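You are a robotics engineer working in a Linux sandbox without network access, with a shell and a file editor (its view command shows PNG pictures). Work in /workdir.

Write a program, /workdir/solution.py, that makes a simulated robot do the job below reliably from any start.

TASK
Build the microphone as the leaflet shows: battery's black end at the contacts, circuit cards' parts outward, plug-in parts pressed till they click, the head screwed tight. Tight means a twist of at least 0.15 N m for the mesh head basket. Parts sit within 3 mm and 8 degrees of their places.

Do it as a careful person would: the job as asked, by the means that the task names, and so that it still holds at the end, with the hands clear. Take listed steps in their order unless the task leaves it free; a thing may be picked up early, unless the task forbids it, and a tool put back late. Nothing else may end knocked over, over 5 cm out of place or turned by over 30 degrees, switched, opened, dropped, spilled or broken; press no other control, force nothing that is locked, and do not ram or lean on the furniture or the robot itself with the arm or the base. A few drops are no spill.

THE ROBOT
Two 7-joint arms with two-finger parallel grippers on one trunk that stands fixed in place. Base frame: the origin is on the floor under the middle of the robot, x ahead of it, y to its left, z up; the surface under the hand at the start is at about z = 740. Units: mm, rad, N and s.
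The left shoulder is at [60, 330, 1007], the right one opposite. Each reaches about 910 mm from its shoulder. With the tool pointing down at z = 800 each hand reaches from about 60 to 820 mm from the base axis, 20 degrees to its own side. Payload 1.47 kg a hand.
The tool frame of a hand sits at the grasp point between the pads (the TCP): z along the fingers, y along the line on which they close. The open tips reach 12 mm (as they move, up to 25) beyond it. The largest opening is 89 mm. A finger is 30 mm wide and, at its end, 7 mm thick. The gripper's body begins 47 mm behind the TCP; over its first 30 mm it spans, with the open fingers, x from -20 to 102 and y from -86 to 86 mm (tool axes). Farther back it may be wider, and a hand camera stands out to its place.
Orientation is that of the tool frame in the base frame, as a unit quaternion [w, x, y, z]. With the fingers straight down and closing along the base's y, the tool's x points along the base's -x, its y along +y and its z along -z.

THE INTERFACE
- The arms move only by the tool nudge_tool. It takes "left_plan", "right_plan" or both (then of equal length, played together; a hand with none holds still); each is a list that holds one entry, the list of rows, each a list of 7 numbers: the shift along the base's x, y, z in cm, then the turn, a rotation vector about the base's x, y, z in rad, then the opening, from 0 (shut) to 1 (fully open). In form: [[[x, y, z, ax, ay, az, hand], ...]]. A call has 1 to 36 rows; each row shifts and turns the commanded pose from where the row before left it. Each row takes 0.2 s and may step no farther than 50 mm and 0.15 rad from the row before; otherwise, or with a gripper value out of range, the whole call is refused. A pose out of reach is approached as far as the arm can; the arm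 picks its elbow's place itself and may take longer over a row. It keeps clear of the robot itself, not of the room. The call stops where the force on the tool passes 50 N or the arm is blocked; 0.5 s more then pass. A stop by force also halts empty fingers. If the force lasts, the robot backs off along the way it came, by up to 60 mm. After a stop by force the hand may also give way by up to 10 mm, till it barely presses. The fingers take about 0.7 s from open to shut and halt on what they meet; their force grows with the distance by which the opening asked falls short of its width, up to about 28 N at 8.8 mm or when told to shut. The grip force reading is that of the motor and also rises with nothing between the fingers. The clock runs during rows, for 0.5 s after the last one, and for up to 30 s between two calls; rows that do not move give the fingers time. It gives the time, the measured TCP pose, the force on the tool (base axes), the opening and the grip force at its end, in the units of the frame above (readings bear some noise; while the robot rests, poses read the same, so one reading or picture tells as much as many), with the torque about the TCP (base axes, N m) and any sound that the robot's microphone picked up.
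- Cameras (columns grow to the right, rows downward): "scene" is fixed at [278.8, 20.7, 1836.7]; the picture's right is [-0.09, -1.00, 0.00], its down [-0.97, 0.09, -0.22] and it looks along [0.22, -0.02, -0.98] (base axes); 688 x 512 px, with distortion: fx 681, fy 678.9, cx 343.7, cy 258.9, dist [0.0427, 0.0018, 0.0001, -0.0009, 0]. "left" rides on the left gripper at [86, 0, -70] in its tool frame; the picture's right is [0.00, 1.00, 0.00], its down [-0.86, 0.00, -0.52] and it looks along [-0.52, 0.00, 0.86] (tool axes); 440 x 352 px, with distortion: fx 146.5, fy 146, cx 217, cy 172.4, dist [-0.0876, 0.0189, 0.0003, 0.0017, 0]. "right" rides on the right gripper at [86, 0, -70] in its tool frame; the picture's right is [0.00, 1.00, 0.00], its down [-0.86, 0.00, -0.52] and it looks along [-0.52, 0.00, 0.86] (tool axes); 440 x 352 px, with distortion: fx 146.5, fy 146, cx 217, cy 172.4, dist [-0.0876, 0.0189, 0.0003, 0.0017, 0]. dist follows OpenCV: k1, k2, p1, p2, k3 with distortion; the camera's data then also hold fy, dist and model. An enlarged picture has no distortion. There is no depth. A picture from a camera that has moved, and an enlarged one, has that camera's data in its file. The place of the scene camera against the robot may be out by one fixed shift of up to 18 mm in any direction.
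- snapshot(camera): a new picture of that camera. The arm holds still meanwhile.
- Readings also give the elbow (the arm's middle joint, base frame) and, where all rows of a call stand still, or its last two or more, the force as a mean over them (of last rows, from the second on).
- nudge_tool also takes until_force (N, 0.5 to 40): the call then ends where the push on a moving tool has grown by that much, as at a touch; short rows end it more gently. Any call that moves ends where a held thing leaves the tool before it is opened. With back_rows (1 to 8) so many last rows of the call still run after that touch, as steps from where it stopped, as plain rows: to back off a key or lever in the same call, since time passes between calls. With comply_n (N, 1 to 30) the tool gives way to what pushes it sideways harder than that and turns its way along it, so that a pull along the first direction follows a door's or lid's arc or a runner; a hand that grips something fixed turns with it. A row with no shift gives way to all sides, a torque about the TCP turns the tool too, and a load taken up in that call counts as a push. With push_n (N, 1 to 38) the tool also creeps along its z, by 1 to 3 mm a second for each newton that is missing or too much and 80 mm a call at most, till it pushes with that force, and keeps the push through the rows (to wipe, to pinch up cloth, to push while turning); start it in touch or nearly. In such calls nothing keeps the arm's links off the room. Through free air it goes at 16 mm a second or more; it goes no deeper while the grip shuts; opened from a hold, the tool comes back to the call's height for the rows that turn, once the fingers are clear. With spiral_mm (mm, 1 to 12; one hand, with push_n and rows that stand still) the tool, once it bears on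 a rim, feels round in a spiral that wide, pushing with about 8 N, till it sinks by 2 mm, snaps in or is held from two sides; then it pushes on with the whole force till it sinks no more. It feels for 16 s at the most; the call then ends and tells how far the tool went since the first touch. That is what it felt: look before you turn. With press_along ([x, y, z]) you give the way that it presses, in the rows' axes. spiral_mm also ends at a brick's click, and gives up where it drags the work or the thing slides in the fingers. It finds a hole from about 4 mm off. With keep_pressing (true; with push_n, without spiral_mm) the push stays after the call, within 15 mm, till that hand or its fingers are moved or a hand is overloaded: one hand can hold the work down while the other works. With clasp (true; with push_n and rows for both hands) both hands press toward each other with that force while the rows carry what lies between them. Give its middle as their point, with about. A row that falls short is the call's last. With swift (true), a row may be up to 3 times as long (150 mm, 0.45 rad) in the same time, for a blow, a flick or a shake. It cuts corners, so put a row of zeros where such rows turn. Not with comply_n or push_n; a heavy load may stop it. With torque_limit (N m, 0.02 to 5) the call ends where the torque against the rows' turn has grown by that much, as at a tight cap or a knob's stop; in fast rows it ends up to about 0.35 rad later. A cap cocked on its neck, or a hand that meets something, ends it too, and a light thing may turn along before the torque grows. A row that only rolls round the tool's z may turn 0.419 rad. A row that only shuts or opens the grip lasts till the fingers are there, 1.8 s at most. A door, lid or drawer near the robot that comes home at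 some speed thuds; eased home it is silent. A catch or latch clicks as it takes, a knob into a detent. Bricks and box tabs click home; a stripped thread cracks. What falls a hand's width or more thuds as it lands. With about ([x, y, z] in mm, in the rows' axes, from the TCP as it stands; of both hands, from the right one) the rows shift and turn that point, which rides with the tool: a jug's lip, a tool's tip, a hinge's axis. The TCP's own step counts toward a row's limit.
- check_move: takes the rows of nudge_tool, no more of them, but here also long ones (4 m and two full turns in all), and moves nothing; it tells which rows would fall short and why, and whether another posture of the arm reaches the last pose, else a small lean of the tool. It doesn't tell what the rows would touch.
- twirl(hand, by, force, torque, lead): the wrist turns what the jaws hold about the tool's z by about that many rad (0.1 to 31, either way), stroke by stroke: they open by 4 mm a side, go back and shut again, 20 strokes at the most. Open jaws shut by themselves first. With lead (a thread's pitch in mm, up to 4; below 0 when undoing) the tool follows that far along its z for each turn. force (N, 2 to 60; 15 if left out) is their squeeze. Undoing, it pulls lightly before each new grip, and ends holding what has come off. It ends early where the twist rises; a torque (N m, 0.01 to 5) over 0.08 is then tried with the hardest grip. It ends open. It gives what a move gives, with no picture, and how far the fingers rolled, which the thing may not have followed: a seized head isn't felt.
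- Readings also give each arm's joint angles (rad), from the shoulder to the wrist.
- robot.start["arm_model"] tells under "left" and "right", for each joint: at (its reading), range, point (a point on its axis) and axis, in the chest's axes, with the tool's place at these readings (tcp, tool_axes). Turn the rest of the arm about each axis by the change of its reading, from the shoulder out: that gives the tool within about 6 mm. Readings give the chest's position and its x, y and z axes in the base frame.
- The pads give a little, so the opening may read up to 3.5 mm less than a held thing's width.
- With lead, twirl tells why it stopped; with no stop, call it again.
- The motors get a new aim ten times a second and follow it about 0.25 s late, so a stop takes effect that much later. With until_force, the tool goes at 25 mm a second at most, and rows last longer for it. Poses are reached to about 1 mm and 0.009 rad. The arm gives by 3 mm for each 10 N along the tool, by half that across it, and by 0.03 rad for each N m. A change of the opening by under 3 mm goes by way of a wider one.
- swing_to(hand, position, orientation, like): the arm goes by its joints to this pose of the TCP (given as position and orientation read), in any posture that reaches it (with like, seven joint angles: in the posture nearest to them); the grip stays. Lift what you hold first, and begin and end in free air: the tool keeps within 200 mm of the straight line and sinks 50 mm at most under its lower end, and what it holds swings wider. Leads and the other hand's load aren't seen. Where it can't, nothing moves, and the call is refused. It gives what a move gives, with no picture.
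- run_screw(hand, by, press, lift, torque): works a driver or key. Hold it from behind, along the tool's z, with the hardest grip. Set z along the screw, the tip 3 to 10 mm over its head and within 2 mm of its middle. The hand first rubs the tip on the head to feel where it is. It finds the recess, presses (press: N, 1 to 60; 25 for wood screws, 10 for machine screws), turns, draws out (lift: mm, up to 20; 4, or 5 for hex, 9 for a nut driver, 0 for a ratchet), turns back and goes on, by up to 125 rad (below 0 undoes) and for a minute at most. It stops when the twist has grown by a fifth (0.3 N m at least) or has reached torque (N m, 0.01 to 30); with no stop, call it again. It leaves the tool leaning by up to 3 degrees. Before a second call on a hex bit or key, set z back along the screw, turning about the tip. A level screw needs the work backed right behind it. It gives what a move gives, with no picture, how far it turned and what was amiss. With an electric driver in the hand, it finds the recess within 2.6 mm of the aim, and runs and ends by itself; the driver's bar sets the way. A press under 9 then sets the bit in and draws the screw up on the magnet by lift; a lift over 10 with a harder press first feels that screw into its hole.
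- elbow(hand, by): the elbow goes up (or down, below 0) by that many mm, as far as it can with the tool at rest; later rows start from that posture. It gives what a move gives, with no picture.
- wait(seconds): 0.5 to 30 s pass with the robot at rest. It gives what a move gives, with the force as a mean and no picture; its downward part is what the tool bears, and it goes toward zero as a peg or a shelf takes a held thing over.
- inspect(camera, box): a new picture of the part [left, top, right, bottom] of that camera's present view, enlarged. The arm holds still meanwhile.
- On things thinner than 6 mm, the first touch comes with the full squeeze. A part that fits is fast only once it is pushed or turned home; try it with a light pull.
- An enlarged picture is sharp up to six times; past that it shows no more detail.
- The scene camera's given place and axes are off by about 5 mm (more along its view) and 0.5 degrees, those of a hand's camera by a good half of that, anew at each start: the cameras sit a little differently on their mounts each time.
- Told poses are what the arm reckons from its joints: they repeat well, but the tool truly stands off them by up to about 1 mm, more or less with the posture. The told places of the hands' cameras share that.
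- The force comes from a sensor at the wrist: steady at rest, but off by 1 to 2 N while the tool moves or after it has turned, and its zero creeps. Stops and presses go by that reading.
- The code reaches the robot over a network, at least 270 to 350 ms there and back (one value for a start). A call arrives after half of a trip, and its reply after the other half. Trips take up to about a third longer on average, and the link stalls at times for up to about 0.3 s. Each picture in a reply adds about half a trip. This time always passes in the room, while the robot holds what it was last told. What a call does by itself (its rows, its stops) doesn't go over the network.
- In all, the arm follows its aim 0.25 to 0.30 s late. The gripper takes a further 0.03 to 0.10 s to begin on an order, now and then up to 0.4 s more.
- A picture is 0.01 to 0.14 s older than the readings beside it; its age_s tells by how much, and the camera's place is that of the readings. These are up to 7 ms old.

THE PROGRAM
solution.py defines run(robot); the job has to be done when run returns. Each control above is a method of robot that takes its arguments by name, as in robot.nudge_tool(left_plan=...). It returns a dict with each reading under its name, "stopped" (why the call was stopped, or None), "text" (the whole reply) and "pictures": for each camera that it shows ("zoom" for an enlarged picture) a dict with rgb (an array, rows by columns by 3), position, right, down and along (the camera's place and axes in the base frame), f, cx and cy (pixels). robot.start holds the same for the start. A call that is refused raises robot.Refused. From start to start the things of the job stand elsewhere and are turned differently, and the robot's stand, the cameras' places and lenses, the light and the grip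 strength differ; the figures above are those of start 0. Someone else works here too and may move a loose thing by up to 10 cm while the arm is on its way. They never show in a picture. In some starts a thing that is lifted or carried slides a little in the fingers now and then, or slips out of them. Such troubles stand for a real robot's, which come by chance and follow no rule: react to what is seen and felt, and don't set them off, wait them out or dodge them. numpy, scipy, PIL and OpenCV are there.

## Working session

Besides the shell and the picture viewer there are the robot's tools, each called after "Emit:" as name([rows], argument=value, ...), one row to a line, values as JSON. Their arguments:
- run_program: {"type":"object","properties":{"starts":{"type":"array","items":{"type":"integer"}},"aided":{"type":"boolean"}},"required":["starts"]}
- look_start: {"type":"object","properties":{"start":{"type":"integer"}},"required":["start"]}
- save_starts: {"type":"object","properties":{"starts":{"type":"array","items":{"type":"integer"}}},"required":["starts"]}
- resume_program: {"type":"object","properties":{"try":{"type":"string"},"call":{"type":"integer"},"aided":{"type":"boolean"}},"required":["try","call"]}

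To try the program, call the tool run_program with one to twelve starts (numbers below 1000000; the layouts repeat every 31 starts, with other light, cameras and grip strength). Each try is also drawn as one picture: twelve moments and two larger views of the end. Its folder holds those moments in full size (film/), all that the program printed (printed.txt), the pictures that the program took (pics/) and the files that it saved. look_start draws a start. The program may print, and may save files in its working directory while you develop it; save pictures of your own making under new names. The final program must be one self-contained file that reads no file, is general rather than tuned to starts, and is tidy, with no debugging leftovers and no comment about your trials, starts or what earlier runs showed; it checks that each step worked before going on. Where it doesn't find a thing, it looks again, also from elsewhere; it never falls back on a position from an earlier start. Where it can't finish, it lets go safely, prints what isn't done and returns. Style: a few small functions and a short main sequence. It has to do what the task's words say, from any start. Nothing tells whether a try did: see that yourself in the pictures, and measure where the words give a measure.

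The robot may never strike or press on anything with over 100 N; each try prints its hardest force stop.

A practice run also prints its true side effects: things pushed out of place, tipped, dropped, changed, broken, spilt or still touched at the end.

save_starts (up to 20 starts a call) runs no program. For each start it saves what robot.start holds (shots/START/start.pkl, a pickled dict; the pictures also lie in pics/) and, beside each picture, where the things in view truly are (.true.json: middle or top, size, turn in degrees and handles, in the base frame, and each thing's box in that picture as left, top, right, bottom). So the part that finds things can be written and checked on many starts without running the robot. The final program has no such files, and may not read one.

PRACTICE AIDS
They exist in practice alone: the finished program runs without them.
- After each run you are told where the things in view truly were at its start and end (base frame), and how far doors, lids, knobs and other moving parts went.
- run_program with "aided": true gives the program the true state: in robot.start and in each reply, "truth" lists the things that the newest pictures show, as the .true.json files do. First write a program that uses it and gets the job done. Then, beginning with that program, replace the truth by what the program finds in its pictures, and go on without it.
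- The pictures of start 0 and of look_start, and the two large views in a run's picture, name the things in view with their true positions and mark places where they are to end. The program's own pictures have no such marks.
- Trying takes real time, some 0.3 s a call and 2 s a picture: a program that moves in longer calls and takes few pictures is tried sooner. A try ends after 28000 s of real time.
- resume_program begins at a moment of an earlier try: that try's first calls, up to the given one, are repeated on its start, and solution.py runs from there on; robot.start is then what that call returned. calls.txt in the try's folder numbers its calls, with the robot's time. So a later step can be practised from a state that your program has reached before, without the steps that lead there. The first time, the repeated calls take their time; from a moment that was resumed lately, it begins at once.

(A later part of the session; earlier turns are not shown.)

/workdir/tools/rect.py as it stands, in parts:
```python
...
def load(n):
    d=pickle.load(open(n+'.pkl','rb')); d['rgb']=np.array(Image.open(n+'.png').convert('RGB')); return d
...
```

View /workdir/view/crops.png

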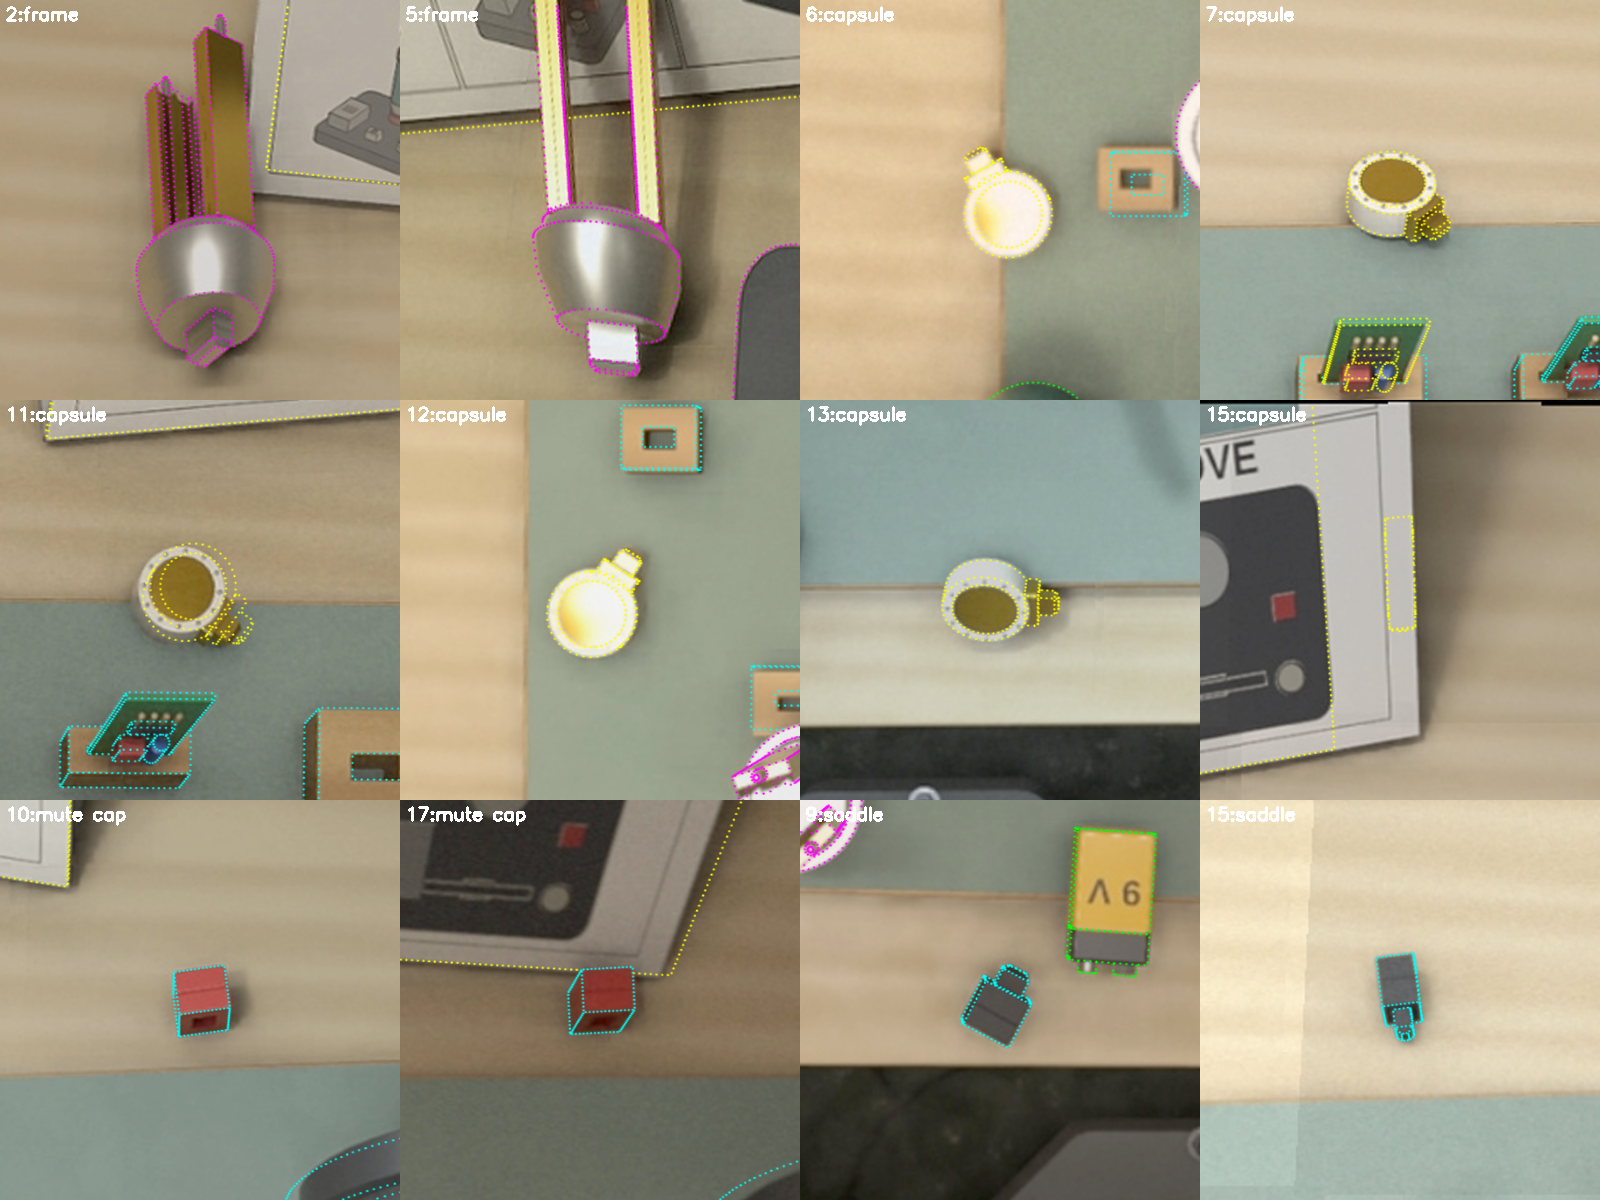

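```bash
cd /workdir && for r in 014_start0 015_start0 017_start0 020_start0 014_start4; do cut -c1-230 runs/$r/log.txt | grep "SEAT\| hold \|heard\|examine\|touch\|pushed\|refit\|local" ; done | cut -d']' -f2- | cut -c1-170 | head -190
```

```text
 examine battery ['2030/0.41', '2030/0.41', '208/0.06', '573/0.13', '183/0.05', '193/0.06'] (345.4,237.9,749.7) yaw -82.1 z(-0.011,-0.004,1.00) [ 1.63 -2.11  0.68 -0.3   
 hold [0.7  0.72] 26.4 [-0.09  0.07  0.22 -0.2  -0.36  0.05] [-0.42  0.07  0.62 -0.19 -0.48  0.04]
 hold [0.69 0.71] 26.4 [-0.01  0.1   0.02 -0.14  0.41 -0.03] [-0.56  0.08  0.01 -0.23 -1.69  0.02]
 refit base 0.6877490173937523 [-0.9   0.03 -1.67  0.14 -0.01  0.07]
     local (0.6329330719975546, 527.5104999177771) [-0.28 -0.81 -0.05] (499.8,-10.9,747.5) yaw -90.5 z(0.001,-0.002,1.00)
 touch: left 7.7 of 6.0 [ 0.2 -0.1  0.6]
 pushed: left -4.0 [ 0.3 -1.1  1.4] [ 0.85  0.65  1.95 -0.52 -0.64  0.07]
 SEAT battery 0.70 [-0.    0.41  1.28 -0.09 -1.02  0.08] TRUE off [-0.65  1.    1.8 ] yaw -0 tilt 0 foot 25
 examine rubber ring ['4531/0.71', '4505/0.71', '4536/0.72', '0/0.00', '0/0.00', '0/0.00', '0/0.00', '0/0.00'] (311.2,77.6,747.1) yaw -2.0 z(-0.325,0.002,0.95) [ 1.02 -0.
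 hold [0.86 0.9 ] 42.9 [-0.09  0.02 -0.4  -0.35  0.79 -0.11] [ 0.27  0.03 -0.78 -0.35  0.9  -0.11]
 hold [0.71 0.75] 42.9 [ 0.1  -0.01 -0.12 -0.14  0.21 -0.18] [ 0.52  0.   -0.56 -0.14  0.29 -0.19]
 refit base 0.6169405817494126 [ 0.89  1.12  0.33  0.11 -0.14 -0.1 ]
     local (0.6595962709591192, 274.65744345402607) [-0.38  0.28 -0.19] (500.8,-9.1,748.1) yaw -90.6 z(-0.002,-0.006,1.00)
 touch: left 0.6 of 14.0 [ 1.1 -0.2  0.9]
 pushed: left 0.4 [-6.5 -5.7 19.1] [ 0.13 -0.26  0.42 -0.04  0.32  0.22]
 SEAT rubber ring 0.63 [-0.31 -0.16  0.12 -0.   -0.52 -0.02] TRUE off [-1.  -0.   1.5] yaw -35 tilt 0 foot 25
 examine mute cap ['1085/0.68', '1085/0.68', '685/0.44', '808/0.50', '845/0.57', '1088/0.69'] (296.9,0.1,739.7) yaw -13.1 z(-0.011,0.003,1.00) [-0.89 -2.78 -0.31 -0.24 -1
 hold [0.87 0.88] 18.0 [ 0.12  0.02  0.25 -0.09 -0.68 -0.11] [ 0.04  0.02  0.34 -0.09 -1.2  -0.11]
 hold [0.88 0.88] 18.0 [ 0.06  0.02  0.01 -0.11  0.19 -0.14] [ 0.05  0.02  0.02 -0.12  0.4  -0.14]
 refit base 0.5258405030678989 [-1.52 -1.32  0.85 -0.18 -0.25  0.19]
     local (0.7355911648795177, 190.88673692632273) [ 0.61 -0.06  0.09] (500.5,-10.0,748.8) yaw -90.3 z(-0.005,-0.004,1.00)
 touch: left 1.1 of 7.0 [0.1 0.  0.5]
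     nudge_tool {'push_n': 20.0, 'press_along': [0, 0, -1]} {'heard': 'snap'}
 pushed: left -0.5 [-8.7  8.5 20.1] [-0.18 -0.04 -0.48 -0.31 -0.09  0.14]
 SEAT mute cap 0.86 [ 0.07 -0.05 -0.52 -0.13 -0.21 -0.51] TRUE off [0.   0.   1.65] yaw -1 tilt 0 foot 27
 examine gain knob ['1714/0.71', '1710/0.71', '1010/0.55', '433/0.24', '517/0.28', '487/0.25'] (387.0,154.2,749.3) yaw 1.2 z(-0.000,-0.010,1.00) [ 1.54 -0.4   0.21  0.64 
 hold [0.7 0.7] 24.9 [ 0.21 -0.08  0.32 -0.09  0.24 -0.1 ] [ 0.02 -0.02  0.63 -0.02  0.8  -0.1 ]
 hold [0.85 0.85] 24.9 [ 0.01  0.11  0.08 -0.06  0.05 -0.02] [-0.06  0.1   0.18 -0.06  0.21 -0.02]
 refit base 0.6683064852159158 [ 1.81 -1.48 -0.24 -0.27  0.42 -0.22]
     local (0.732225922963271, 223.0507080628447) [ 0.56 -0.04 -0.29] (501.9,-11.1,748.0) yaw -90.4 z(0.006,0.000,1.00)
 touch: left 9.4 of 12.0 [-1.2  0.1  0.6]
 pushed: left 0.3 [-1.3 -0.1  0.8] [-0.13  0.01  0.35  0.06 -0.04 -0.66]
 SEAT gain knob 0.81 [ 0.36  0.15  1.07 -0.1  -0.24  0.  ] TRUE off [0.   0.   1.15] yaw 3 tilt 0 foot 28
    bench.examine(hand, part, *hand.two_views(bench.space(), stand, plan.take.joints, part.corners))
 examine battery cover ['4719/0.69', '3058/0.40', '3778/0.55', '193/0.02', '523/0.06', '619/0.08'] (309.7,368.9,746.5) yaw 127.9 z(-0.177,0.018,0.98) [-0.34 -1.49 -0.69 -
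 hold [0.5  0.51] 40.5 [-0.56 -0.17 -0.09 -0.08 -0.28 -0.41] [-1.88 -0.17 -1.48 -0.27 -3.07 -0.24]
 hold [0.55 0.54] 40.5 [-0.1   0.08  0.25 -0.4  -0.18  0.24] [-0.55  0.07  0.37 -0.31  0.22  0.2 ]
 refit base 0.5670150695601857 [-1.64  0.71 -0.15 -0.26  0.24  0.38]
     local (0.48684414851102187, 1289.7223756114606) [ 0.26 -0.31  0.01] (500.0,-10.6,748.0) yaw -90.1 z(0.010,0.003,1.00)
 touch: left 1.5 of 16.5 [0.2 0.1 0.8]
 pushed: left 0.5 [-8.3  5.9 19.5] [ 0.7  -0.19  0.51 -0.15 -0.97  0.18]
 SEAT battery cover 0.68 [-0.01  0.09  0.94  0.23 -2.58 -0.21] TRUE off [0.   0.   2.25] yaw -1 tilt 0 foot 26
 examine frame ['6026/0.52', '6024/0.52', '6024/0.52', '0/0.00', '0/0.00'] (530.3,179.0,771.1) yaw 100.0 z(-0.997,0.058,-0.05) [ 0.79 -3.98 -2.8  -5.99  0.88 -0.3 ]
 examine frame ['5496/0.48', '5496/0.48', '5313/0.47', '0/0.00', '0/0.00', '0/0.00'] (530.7,179.2,771.7) yaw 101.9 z(-0.997,0.056,-0.06) [ 0.42  0.06  0.23 -0.14 -0.41  0
 hold [0.66 0.7 ] 15.9 [ 0.16 -0.14 -0.19  0.48 -0.24  0.1 ] [ 0.44 -0.14 -0.66  0.49 -0.41  0.12]
 hold [0.63 0.64] 15.9 [ 0.11 -0.03 -0.24  0.06 -0.15  0.16] [ 0.29 -0.02 -0.47  0.06 -0.19  0.16]
 refit base 0.6407253771218681 [ 0.98  2.16 -0.08  0.39 -0.25 -0.31]
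     local (0.5136649429877352, 1451.0841896600211) [0.   0.69 0.01] (500.6,-7.6,748.1) yaw -90.3 z(0.003,-0.004,1.00)
 touch: left 1.9 of 12.0 [-0.2 -0.2  0.2]
     nudge_tool {'push_n': 20.0, 'press_along': [0, 0, -1]} {'heard': 'snap'}
 pushed: left 0.9 [-6.9 -6.3 20.8] [ 1.22 -1.51  0.85  0.11 -0.26  0.17]
 SEAT frame 0.55 [ 0.52 -0.34  0.19  0.04 -0.07  0.25] TRUE off [ 0. -0.  1.] yaw 0 tilt 0 foot 27
 examine card ['856/0.31'] (585.0,250.5,748.9) yaw -89.8 z(-0.043,-0.000,1.00) [-1.05  0.1  -0.15  0.   -0.46  0.44]
 hold [0.75 0.76] 2.1 [ 0.5   0.11  0.26 -0.07  0.41  0.09] [ 0.47  0.12  0.65 -0.09  0.2   0.09]
 hold [0.8  0.81] 2.1 [ 0.08 -0.1   0.18  0.2  -0.14 -0.04] [ 0.12 -0.1   0.33  0.2  -0.26 -0.04]
 refit base 0.6200287619313473 [-0.55 -2.87  0.22 -0.24 -0.3   0.29]
     local (0.6666387409306493, 1566.437018557608) [-0.17  0.25 -0.19] (500.4,-9.9,748.6) yaw -90.2 z(-0.002,0.001,1.00)
 touch: left -0.7 of 44.0 [0.1 0.1 0.1]
 pushed: left -0.7 [0.1 0.1 0.1] [ 0.04  0.07 21.34  0.04 -0.33  0.25]
 SEAT card 0.77 [-0.13 -0.02  0.17  0.21 -0.01 -1.13] TRUE off [-0.02 -0.    0.7 ] yaw -2 tilt 0 foot 65
 examine card ['897/0.38'] (585.1,325.9,747.8) yaw -89.9 z(-0.042,-0.015,1.00) [-0.31  0.26 -0.56  0.31 -0.09  0.25]
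 hold [0.77 0.82] 2.1 [-0.43 -0.07 -0.31  0.1  -0.61 -0.04] [-0.02 -0.07 -0.97  0.1  -0.64 -0.03]
 hold [0.81 0.83] 2.1 [-0.06  0.06 -0.08 -0.05 -0.08 -0.08] [ 0.3   0.06 -0.58 -0.06 -0.1  -0.08]
 refit base 0.6698921737438892 [ 0.2   0.49  0.39  0.07 -0.08  0.03]
     local (0.6757356580326815, 1756.9537256133463) [-0.29 -0.03 -0.52] (500.4,-10.2,748.2) yaw -90.0 z(-0.004,0.001,1.00)
 touch: left -0.8 of 44.0 [-0.1  0.2 -0.1]
 pushed: left -0.8 [-0.1  0.2 -0.1] [ 0.2   0.05 21.2  -0.02 -0.23  0.45]
 SEAT card 0.76 [ 0.34 -0.07 -1.31  0.57  0.5  -0.53] TRUE off [ 1.02 -0.    0.7 ] yaw -0 tilt 0 foot 65
 examine tube ['3827/0.32', '0/0.00', '2992/0.25'] (644.1,73.5,748.4) yaw 3.0 z(-0.001,0.001,1.00) [-0.49  1.01  2.53 -0.03 -0.09  0.  ]
 hold [0.61 0.65] 48.0 [ 0.05 -0.02  0.54 -0.15 -0.03 -0.06] [-0.22 -0.03  0.8  -0.15 -0.04 -0.06]
 hold [0.67 0.69] 48.0 [-0.11  0.01  0.13 -0.15  0.04 -0.09] [-0.28  0.01  0.28 -0.16  0.05 -0.09]
 refit base 0.6089780413027098 [-0.13  0.02  0.44  0.06  0.04 -0.02]
     local (0.5657577069872834, 1765.4220875048425) [-0.57  0.02  0.13] (500.1,-10.0,749.0) yaw -90.1 z(-0.003,0.000,1.00)
 touch: left -1.1 of 76.0 [ 0.1  0.2 -0.8]
 pushed: left -6.2 [-5.3  3.5 16.4] [ 0.63 -1.48 -6.23 -0.36 -0.19  0.43]
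 SEAT tube 0.64 [-0.01 -0.14 -1.19 -0.16 -0.04 -0.4 ] TRUE off [ 1.  -0.   0.8] yaw -29 tilt 0 foot 59
 examine deck ['5309/0.60', '5310/0.60', '3887/0.45', '3901/0.45', '5300/0.60', '5211/0.60'] (504.3,329.6,748.9) yaw 156.8 z(-0.004,-0.016,1.00) [-0.49  0.77  0.45 -8.94 
 examine deck ['5258/0.60', '5257/0.60', '5266/0.60', '3975/0.46', '3958/0.46', '5146/0.60'] (503.9,329.2,749.4) yaw 156.7 z(-0.003,-0.011,1.00) [-0.36 -0.33  0.44 -0.26 
 hold [0.66 0.67] 43.5 [ 0.55  0.02  0.56  0.1  -0.11 -0.07] [ 0.71  0.02  0.43  0.1  -0.08 -0.07]
 hold [0.75 0.77] 43.5 [ 0.09  0.03 -0.07  0.    0.01 -0.05] [ 0.3   0.03 -0.29 -0.    0.03 -0.04]
 refit base 0.5087513236114021 [-0.37 -0.78  0.53  0.05  0.15  0.21]
     local (0.5013622575577368, 3255.0808893264993) [ 0.1   0.15 -0.07] (500.4,-9.6,748.8) yaw -90.2 z(0.001,-0.005,1.00)
 touch: left 1.4 of 8.0 [-0.1  0.1  3.1]
     nudge_tool {'push_n': 20.0, 'press_along': [0, 0, -1]} {'heard': 'snap'}
 pushed: left 0.4 [-7.3  4.6 18.9] [ 0.2   0.28  0.39 -0.07 -0.07 -0.57]
 SEAT deck 0.68 [ 0.04  0.34  0.09 -0.05 -0.44  0.72] TRUE off [ 0.  -0.   1.6] yaw -1 tilt 0 foot 131
 examine saddle ['1235/0.74', '401/0.23', '1243/0.75', '341/0.20', '710/0.39', '0/0.00', '504/0.28', '556/0.26', '383/0.21', '0/0.00', '250/0.14'] (642.9,302.3,747.9) yaw
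 hold [0.58 0.58] 13.2 [ 0.07  0.05  0.11 -0.13 -0.02 -0.08] [-0.01  0.05  0.21 -0.13 -0.08 -0.08]
 hold [0.53 0.53] 13.2 [-0.02  0.03  0.04 -0.1  -0.08 -0.02] [-0.08  0.03  0.12 -0.1  -0.13 -0.02]
 refit base 0.6547888459963352 [ 0.09 -0.72  0.54 -0.28  0.04 -0.05]
     local (0.699353838794166, 1719.1083276058826) [-0.03  0.17  0.  ] (499.6,-9.9,748.6) yaw -90.1 z(0.002,-0.003,1.00)
     nudge_tool {'until_force': 4} {'stopped': 'stopped in row 4 (left hand): the force on the tool changed by as much as was asked; the c', 'heard': 'snap'}
 touch: left 0.9 of 8.0 [0.9 0.4 0.2]
 pushed: left 0.7 [-6.3  4.4 19.5] [ 0.55 -0.35  0.68 -0.28 -0.12  0.33]
 SEAT saddle 0.78 [ 0.03 -0.05  1.13  0.66  0.31  0.1 ] TRUE off [ 0.   -0.    2.55] yaw -0 tilt 0 foot 137
 examine capsule ['2861/0.68', '2860/0.68', '1951/0.49', '1849/0.45', '1674/0.40', '1659/0.39'] (370.0,0.4,754.1) yaw -88.5 z(-1.000,-0.027,0.00) [ 1.34 -0.13  0.56 -0.04
 hold [0.83 0.84] 30.0 [ 0.16  0.04  0.2  -0.06 -0.28 -0.07] [ 0.19  0.04  0.18 -0.06 -0.35 -0.07]
 examine capsule ['2994/0.72', '3019/0.72', '2080/0.52', '1947/0.47', '2004/0.49', '1961/0.48'] (369.6,0.6,754.1) yaw -88.5 z(-1.000,-0.026,0.01) [ 0.94  0.1   0.6  -0.1 
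 hold [0.84 0.84] 30.0 [ 0.24  0.11  0.32 -0.02 -0.28  0.01] [ 0.21  0.11  0.38 -0.02 -0.35  0.01]
 hold [0.8 0.8] 30.0 [ 0.04  0.03 -0.07 -0.04  0.47 -0.08] [ 0.22  0.03 -0.26 -0.03  0.77 -0.07]
 refit base 0.8193215157885699 [ 2.15 -1.64 -0.06 -0.01  0.   -0.34]
     local (0.784052484547238, 44.77906611088321) [-0.    0.08 -0.01] (502.1,-10.9,748.2) yaw -90.3 z(0.001,-0.005,1.00)
     nudge_tool {'until_force': 4} {'stopped': 'stopped in row 3 (right hand): the force on the tool changed by as much as was asked; the ', 'heard': 'snap'}
 touch: left 1.5 of 7.0 [-0.5  1.1 -1.6]
 pushed: left 0.5 [-8.6 -4.8 19.4] [ 0.85  1.07  0.54  0.36 -1.98 -0.04]
 SEAT capsule 0.78 [-0.06  0.1   1.36 -0.05 -0.61 -0.14] TRUE off [ 0.   -0.    2.02] yaw 0 tilt 0 foot 155
 examine brass ring ['1890/0.27'] (485.4,-194.6,760.3) yaw -0.2 z(-0.065,0.035,1.00) [ 1.29 -0.22 -0.7  -2.02 -3.74  0.07]
 hold [0.61 0.75] 51.3 [ 0.5   0.15  0.31 -2.26 -2.15 -0.12] [ 1.13  0.17 -0.3  -2.21 -2.35 -0.16]
 hold [0.8  0.84] 51.3 [ 0.1  -0.02 -0.18 -0.79  0.29 -0.1 ] [ 0.47 -0.01 -0.59 -0.78  0.38 -0.08]
 refit base 0.5892595174450845 [-0.19  0.47  0.37 -0.19 -0.01 -0.58]
     local (0.6417238868030646, 2915.1299484997903) [-0.02 -0.12 -0.14] (500.6,-10.3,748.6) yaw -90.5 z(0.004,-0.002,1.00)
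 touch: left -0.4 of 13.0 [-0.2  0.  -0.4]
 pushed: left -0.4 [-0.2  0.  -0.4] [ 1.03 -0.46  1.55  0.17 -0.09  0.21]
 SEAT brass ring 0.71 [ 0.35 -0.53 -0.14  0.06  0.82  0.04] TRUE off [ 0.   -1.    1.05] yaw -0 tilt 0 foot 135
 examine basket ['3286/0.51', '3251/0.50', '0/0.00', '0/0.00', '0/0.00', '0/0.00', '0/0.00', '0/0.00', '0/0.00'] (625.4,-208.6,749.3) yaw -147.9 z(0.012,0.010,1.00) [ 2.0
 examine basket ['2827/0.44', '2863/0.44', '0/0.00', '0/0.00'] (625.9,-208.8,749.0) yaw -1.6 z(-0.007,-0.012,1.00) [-0.21 -0.95 -0.34  1.26 -1.11  0.  ]
 hold [0.64 0.69] 50.7 [ 0.43  0.02 -0.39 -0.06 -0.33 -0.03] [ 0.93  0.04 -0.88 -0.03 -0.38 -0.04]
 hold [0.65 0.67] 50.7 [ 0.31  0.05 -0.28  0.03 -0.19 -0.15] [ 0.7   0.06 -0.64  0.04 -0.22 -0.15]
 refit base 0.4664325157185238 [-0.44 -0.91 -0.28 -0.4   0.39  0.63]
     local (0.4688568902329442, 3143.496107650414) [-0.19  0.16  0.61] (500.6,-11.0,749.6) yaw -90.2 z(0.006,0.007,1.00)
 touch: left 5.1 of 7.0 [-0.4  0.1  0.3]
 pushed: left 4.7 [-0.7 -0.4  0.2] [ 0.81 -1.74  4.72  1.21 -1.47  0.49]
     nudge_tool {} {'heard': 'pop'}
 hold [0.59 0.71] 50.4 [ 1.08  0.1   0.32  0.12 -0.89 -0.08] [ 1.94  0.02 -0.43 -0.05 -1.1  -0.06]
 refit base 0.4287633490381791 [ 0.32  0.14 -1.13  0.32  0.11 -1.26]
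     local (0.32208112631077646, 3166.2057231100493) [-0.28 -0.26 -0.67] (500.7,-11.1,747.8) yaw -91.4 z(0.008,0.001,1.00)
 touch: left 7.3 of 7.0 [ 0.7  0.  -2.1]
 pushed: left 6.7 [0.  0.  0.1] [ 2.1   0.17  6.68  2.1  -1.14 -0.32]
 hold [0.7  0.72] 50.4 [ 0.19 -0.01 -0.46 -0.17 -1.7  -0.01] [ 0.48 -0.02 -0.86 -0.23 -1.88 -0.05]
 refit base 0.4470544996594549 [-0.06 -0.07 -0.53  0.41 -0.15 -0.09]
     local (0.33416222808855994, 2990.597740580952) [-0.16 -0.27 -0.2 ] (500.5,-11.4,747.1) yaw -91.6 z(0.005,-0.005,1.00)
 touch: left 15.6 of 7.0 [0.3 0.2 0.2]
 pushed: left 7.1 [ 0.  -0.4  0.8] [ 2.32  1.77  7.05 -0.32 -0.41 -0.16]
 examine basket ['2949/0.45', '2883/0.44', '0/0.00', '0/0.00', '0/0.00', '0/0.00', '0/0.00', '0/0.00', '0/0.00'] (625.4,-208.7,748.9) yaw -147.8 z(0.013,0.003,1.00) [ 2.0
 examine basket ['2682/0.41', '2736/0.42', '0/0.00'] (625.7,-208.8,748.7) yaw -1.6 z(-0.006,-0.009,1.00) [-0.39 -0.55 -0.2   0.73 -1.05 -0.  ]
 hold [0.61 0.46] 50.7 [ 0.42 -0.12 -0.12 -0.62 -0.28 -0.12] [  1.73  -0.02  -1.45  -0.   -14.25  -0.08]
 hold [0.66 0.68] 50.7 [ 0.26  0.09 -0.24 -0.01 -0.21 -0.05] [ 0.64  0.09 -0.62 -0.01 -0.27 -0.06]
 refit base 0.6193070534459761 [-0.95 -0.16 -0.76  0.13  0.24  0.13]
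     local (0.6069733061462914, 3235.3085885396467) [-0.2   0.1  -0.09] (500.1,-10.3,748.4) yaw -90.5 z(0.004,-0.003,1.00)
 touch: left 1.4 of 2.0 [ 1.8  2.3 -1.6]
 pushed: left 1.4 [ 1.8  2.3 -1.6] [ 0.76  0.36  6.36  0.12 -0.08  0.13]
 SEAT basket 0.51 [ 0.53  0.57  6.01 -0.66 -0.16  0.04] TRUE off [ 0.   -0.    5.65] yaw -18 tilt 0 foot 148
 examine pop filter ['2793/0.60'] (545.3,-327.0,751.2) yaw -90.4 z(0.001,-0.019,1.00) [ 2.07  0.63  0.19  1.08  0.04 -0.21]
 hold [0.84 0.85] 9.9 [ 1.29  0.03  0.57  0.    0.75 -0.08] [ 1.1   0.03  0.96  0.    0.76 -0.08]
 hold [0.73 0.74] 9.9 [ 0.23  0.35  0.26 -0.24 -0.19 -0.06] [ 0.27  0.35  0.16 -0.24 -0.28 -0.05]
 refit base 0.5510253438193817 [ 2.74 -0.61 -0.57 -0.31 -0.46  0.22]
     local (0.6418988251887616, 874.2699221256144) [-0.05  0.2  -0.18] (501.4,-10.3,747.5) yaw -90.5 z(0.002,0.000,1.00)
     nudge_tool {'until_force': 4} {'stopped': 'stopped in row 7 (right hand): the force on the tool changed by as much as was asked; the ', 'heard': 'snap'}
 touch: left 1.2 of 12.0 [-0.3 -0.2 -0.2]
 pushed: left 1.1 [-6.6 -6.1 19.1] [ 0.16 -0.68  1.09 -0.1  -0.12 -0.18]
 SEAT pop filter 0.68 [ 0.19  0.21  0.99 -0.38  0.04 -0.37] TRUE off [0.   0.   1.08] yaw -0 tilt 0 foot 27
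 examine battery ['0/0.00'] (576.7,157.7,749.1) yaw -165.7 z(-0.006,0.007,1.00) [-0.71  0.64  3.4   6.97  2.51 -1.46]
 examine battery ['3385/0.71', '3385/0.71', '855/0.33', '1546/0.36', '801/0.31', '460/0.13'] (580.6,232.3,748.4) yaw -165.7 z(-0.005,0.016,1.00) [ 0.69 -0.57 -1.51  1.82 
 examine battery ['3144/0.65', '3144/0.65', '381/0.11', '364/0.10', '1483/0.37', '1270/0.39'] (580.4,232.4,748.9) yaw -165.5 z(-0.009,0.017,1.00) [-0.22  0.13  0.56 -0.08
 hold [0.8 0.8] 26.5 [ 0.16 -0.    0.21 -0.03  0.07  0.07] [ 0.14 -0.    0.25 -0.03  0.09  0.07]
 hold [0.74 0.74] 26.5 [-0.03 -0.03 -0.06  0.03  0.42  0.04] [ 0.   -0.03 -0.09  0.04  0.51  0.04]
 refit base 0.7951686038351833 [ 0.85  0.63 -0.72  0.37 -0.04  0.04]
     local (0.7412266249953935, 473.96877132555187) [-0.14 -0.6  -0.09] (550.0,-59.7,747.7) yaw -90.0 z(-0.001,-0.005,1.00)
 touch: left -2.2 of 6.0 [ 0.2  0.1 -0.2]
 pushed: left -2.2 [ 0.2  0.1 -0.2] [ 0.51  0.14  3.85  0.17 -0.22 -0.05]
 SEAT battery 0.75 [ 0.1  -0.32  0.39 -0.2  -1.55 -0.58] TRUE off [0.35 0.   1.8 ] yaw -1 tilt 0 foot 25
 examine rubber ring ['4674/0.74', '4673/0.74'] (681.2,29.8,749.5) yaw 0.6 z(0.008,0.001,1.00) [ 0.14 -1.47  0.37 -0.17  0.23  0.  ]
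 hold [0.86 0.86] 43.2 [0.44 0.06 0.48 0.08 0.67 0.02] [0.55 0.06 0.39 0.08 0.74 0.02]
 hold [0.88 0.89] 43.2 [ 0.06 -0.02  0.06  0.09  0.11 -0.05] [ 0.26 -0.01 -0.14  0.1   0.19 -0.05]
 refit base 0.5585190731570143 [ 0.9  -0.4   0.7  -0.33 -0.2  -0.07]
     local (0.667599946086668, 336.56012229599827) [-0.63  0.21 -0.62] (550.4,-59.5,747.7) yaw -90.1 z(-0.005,-0.000,1.00)
 touch: left 1.0 of 14.0 [-0.8  0.9  2.6]
 pushed: left -0.5 [-8.2  5.5 19.2] [ 0.43 -0.4  -0.48  0.13 -0.28  0.24]
 SEAT rubber ring 0.88 [ 0.26 -0.07  1.18 -0.66  0.3  -0.08] TRUE off [0.  1.  1.5] yaw -35 tilt 0 foot 25
 examine mute cap ['1095/0.56', '1094/0.56', '715/0.39', '606/0.29', '814/0.37', '421/0.21'] (532.0,-447.3,748.9) yaw 34.8 z(0.006,-0.001,1.00) [ 0.18 -1.04 -0.51  0.35 -
 hold [0.91 0.92] 17.9 [-0.29  0.06 -0.34 -0.17  0.15  0.02] [-0.19  0.06 -0.48 -0.17  0.42  0.02]
 hold [0.97 0.97] 17.9 [-0.07 -0.01 -0.08 -0.01 -0.04  0.03] [-0.03 -0.01 -0.13 -0.01  0.    0.04]
 refit base 0.5350080269081668 [-0.15 -0.54  1.45 -0.25  0.03  0.01]
     local (0.549140645321581, 197.6444984800566) [-0.42  0.43  0.1 ] (549.7,-59.8,749.2) yaw -90.0 z(-0.005,0.006,1.00)
 touch: left 0.8 of 7.0 [0.1 0.5 0.9]
     nudge_tool {'push_n': 20.0, 'press_along': [0, 0, -1]} {'heard': 'snap'}
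 pushed: left -0.8 [-9.8 -3.2 20.2] [ 0.46  0.29 -0.79  0.28  0.04  0.47]
 SEAT mute cap 0.97 [-0.02 -0.    0.42 -0.21  0.18 -0.1 ] TRUE off [0.   0.   1.65] yaw 0 tilt 0 foot 27
```

```bash
cd /workdir && python3 - <<'EOF'
import json,glob
for n in range(20):
    th={}
    for c in ['scene','left','right']:
        for t in json.load(open(f'shots/{n}/pics/000_{c}.true.json'))['things']: th[(t['name'],tuple(t['centre']))]=t
    print(n,[(t['name'].split()[-1],[int(v) for v in t['centre']],t['tilt']) for t in th.values() if t['name'] in('microphone capsule','microphone frame','capsule saddle')])
EOF
```

```text
0 [('frame', [473, 184, 771], 93), ('saddle', [643, 302, 761], 0), ('capsule', [349, 0, 754], 90)]
1 [('frame', [723, 197, 796], 0), ('saddle', [468, 300, 761], 0), ('capsule', [355, -32, 760], 0)]
2 [('frame', [843, 216, 762], 93), ('saddle', [483, 393, 761], 0), ('capsule', [481, 15, 754], 90)]
3 [('frame', [659, 220, 805], 0), ('saddle', [768, 133, 761], 0), ('capsule', [757, 212, 754], 90)]
4 [('frame', [343, 207, 796], 0), ('saddle', [643, 316, 761], 0), ('capsule', [680, 205, 754], 90)]
5 [('frame', [859, -35, 770], 75), ('saddle', [627, -39, 761], 0), ('capsule', [705, -21, 754], 90)]
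6 [('frame', [543, 211, 768], 100), ('saddle', [330, 106, 761], 0), ('capsule', [472, 362, 754], 90)]
7 [('frame', [524, -132, 805], 0), ('saddle', [537, 120, 761], 0), ('capsule', [800, 155, 752], 108)]
8 [('frame', [610, 279, 805], 0), ('saddle', [637, 117, 761], 0), ('capsule', [541, 275, 754], 90)]
9 [('frame', [510, 275, 805], 0), ('saddle', [439, 203, 746], 90), ('capsule', [765, 309, 754], 90)]
10 [('frame', [389, 133, 796], 0), ('saddle', [474, 117, 761], 0), ('capsule', [564, 356, 761], 92)]
11 [('frame', [654, 99, 772], 92), ('saddle', [485, 229, 761], 0), ('capsule', [786, 74, 754], 90)]
12 [('frame', [461, 309, 805], 0), ('saddle', [623, 298, 761], 0), ('capsule', [525, 385, 754], 90)]
13 [('frame', [577, -211, 805], 0), ('saddle', [585, 164, 761], 0), ('capsule', [461, -165, 752], 88)]
14 [('frame', [551, 231, 805], 0), ('saddle', [696, 468, 761], 0), ('capsule', [555, 338, 754], 90)]
15 [('frame', [466, 351, 805], 0), ('saddle', [728, 281, 749], 90), ('capsule', [582, 347, 754], 90)]
16 [('frame', [724, 110, 805], 0), ('saddle', [551, 305, 753], 0), ('capsule', [531, 165, 754], 90)]
17 [('frame', [719, 79, 805], 0), ('saddle', [524, 331, 753], 0), ('capsule', [615, 220, 754], 90)]
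18 [('frame', [741, 184, 762], 93), ('saddle', [603, 353, 761], 0), ('capsule', [457, 233, 754], 90)]
19 [('frame', [599, 428, 805], 0), ('saddle', [589, 182, 761], 0), ('capsule', [634, 301, 754], 90)]
```

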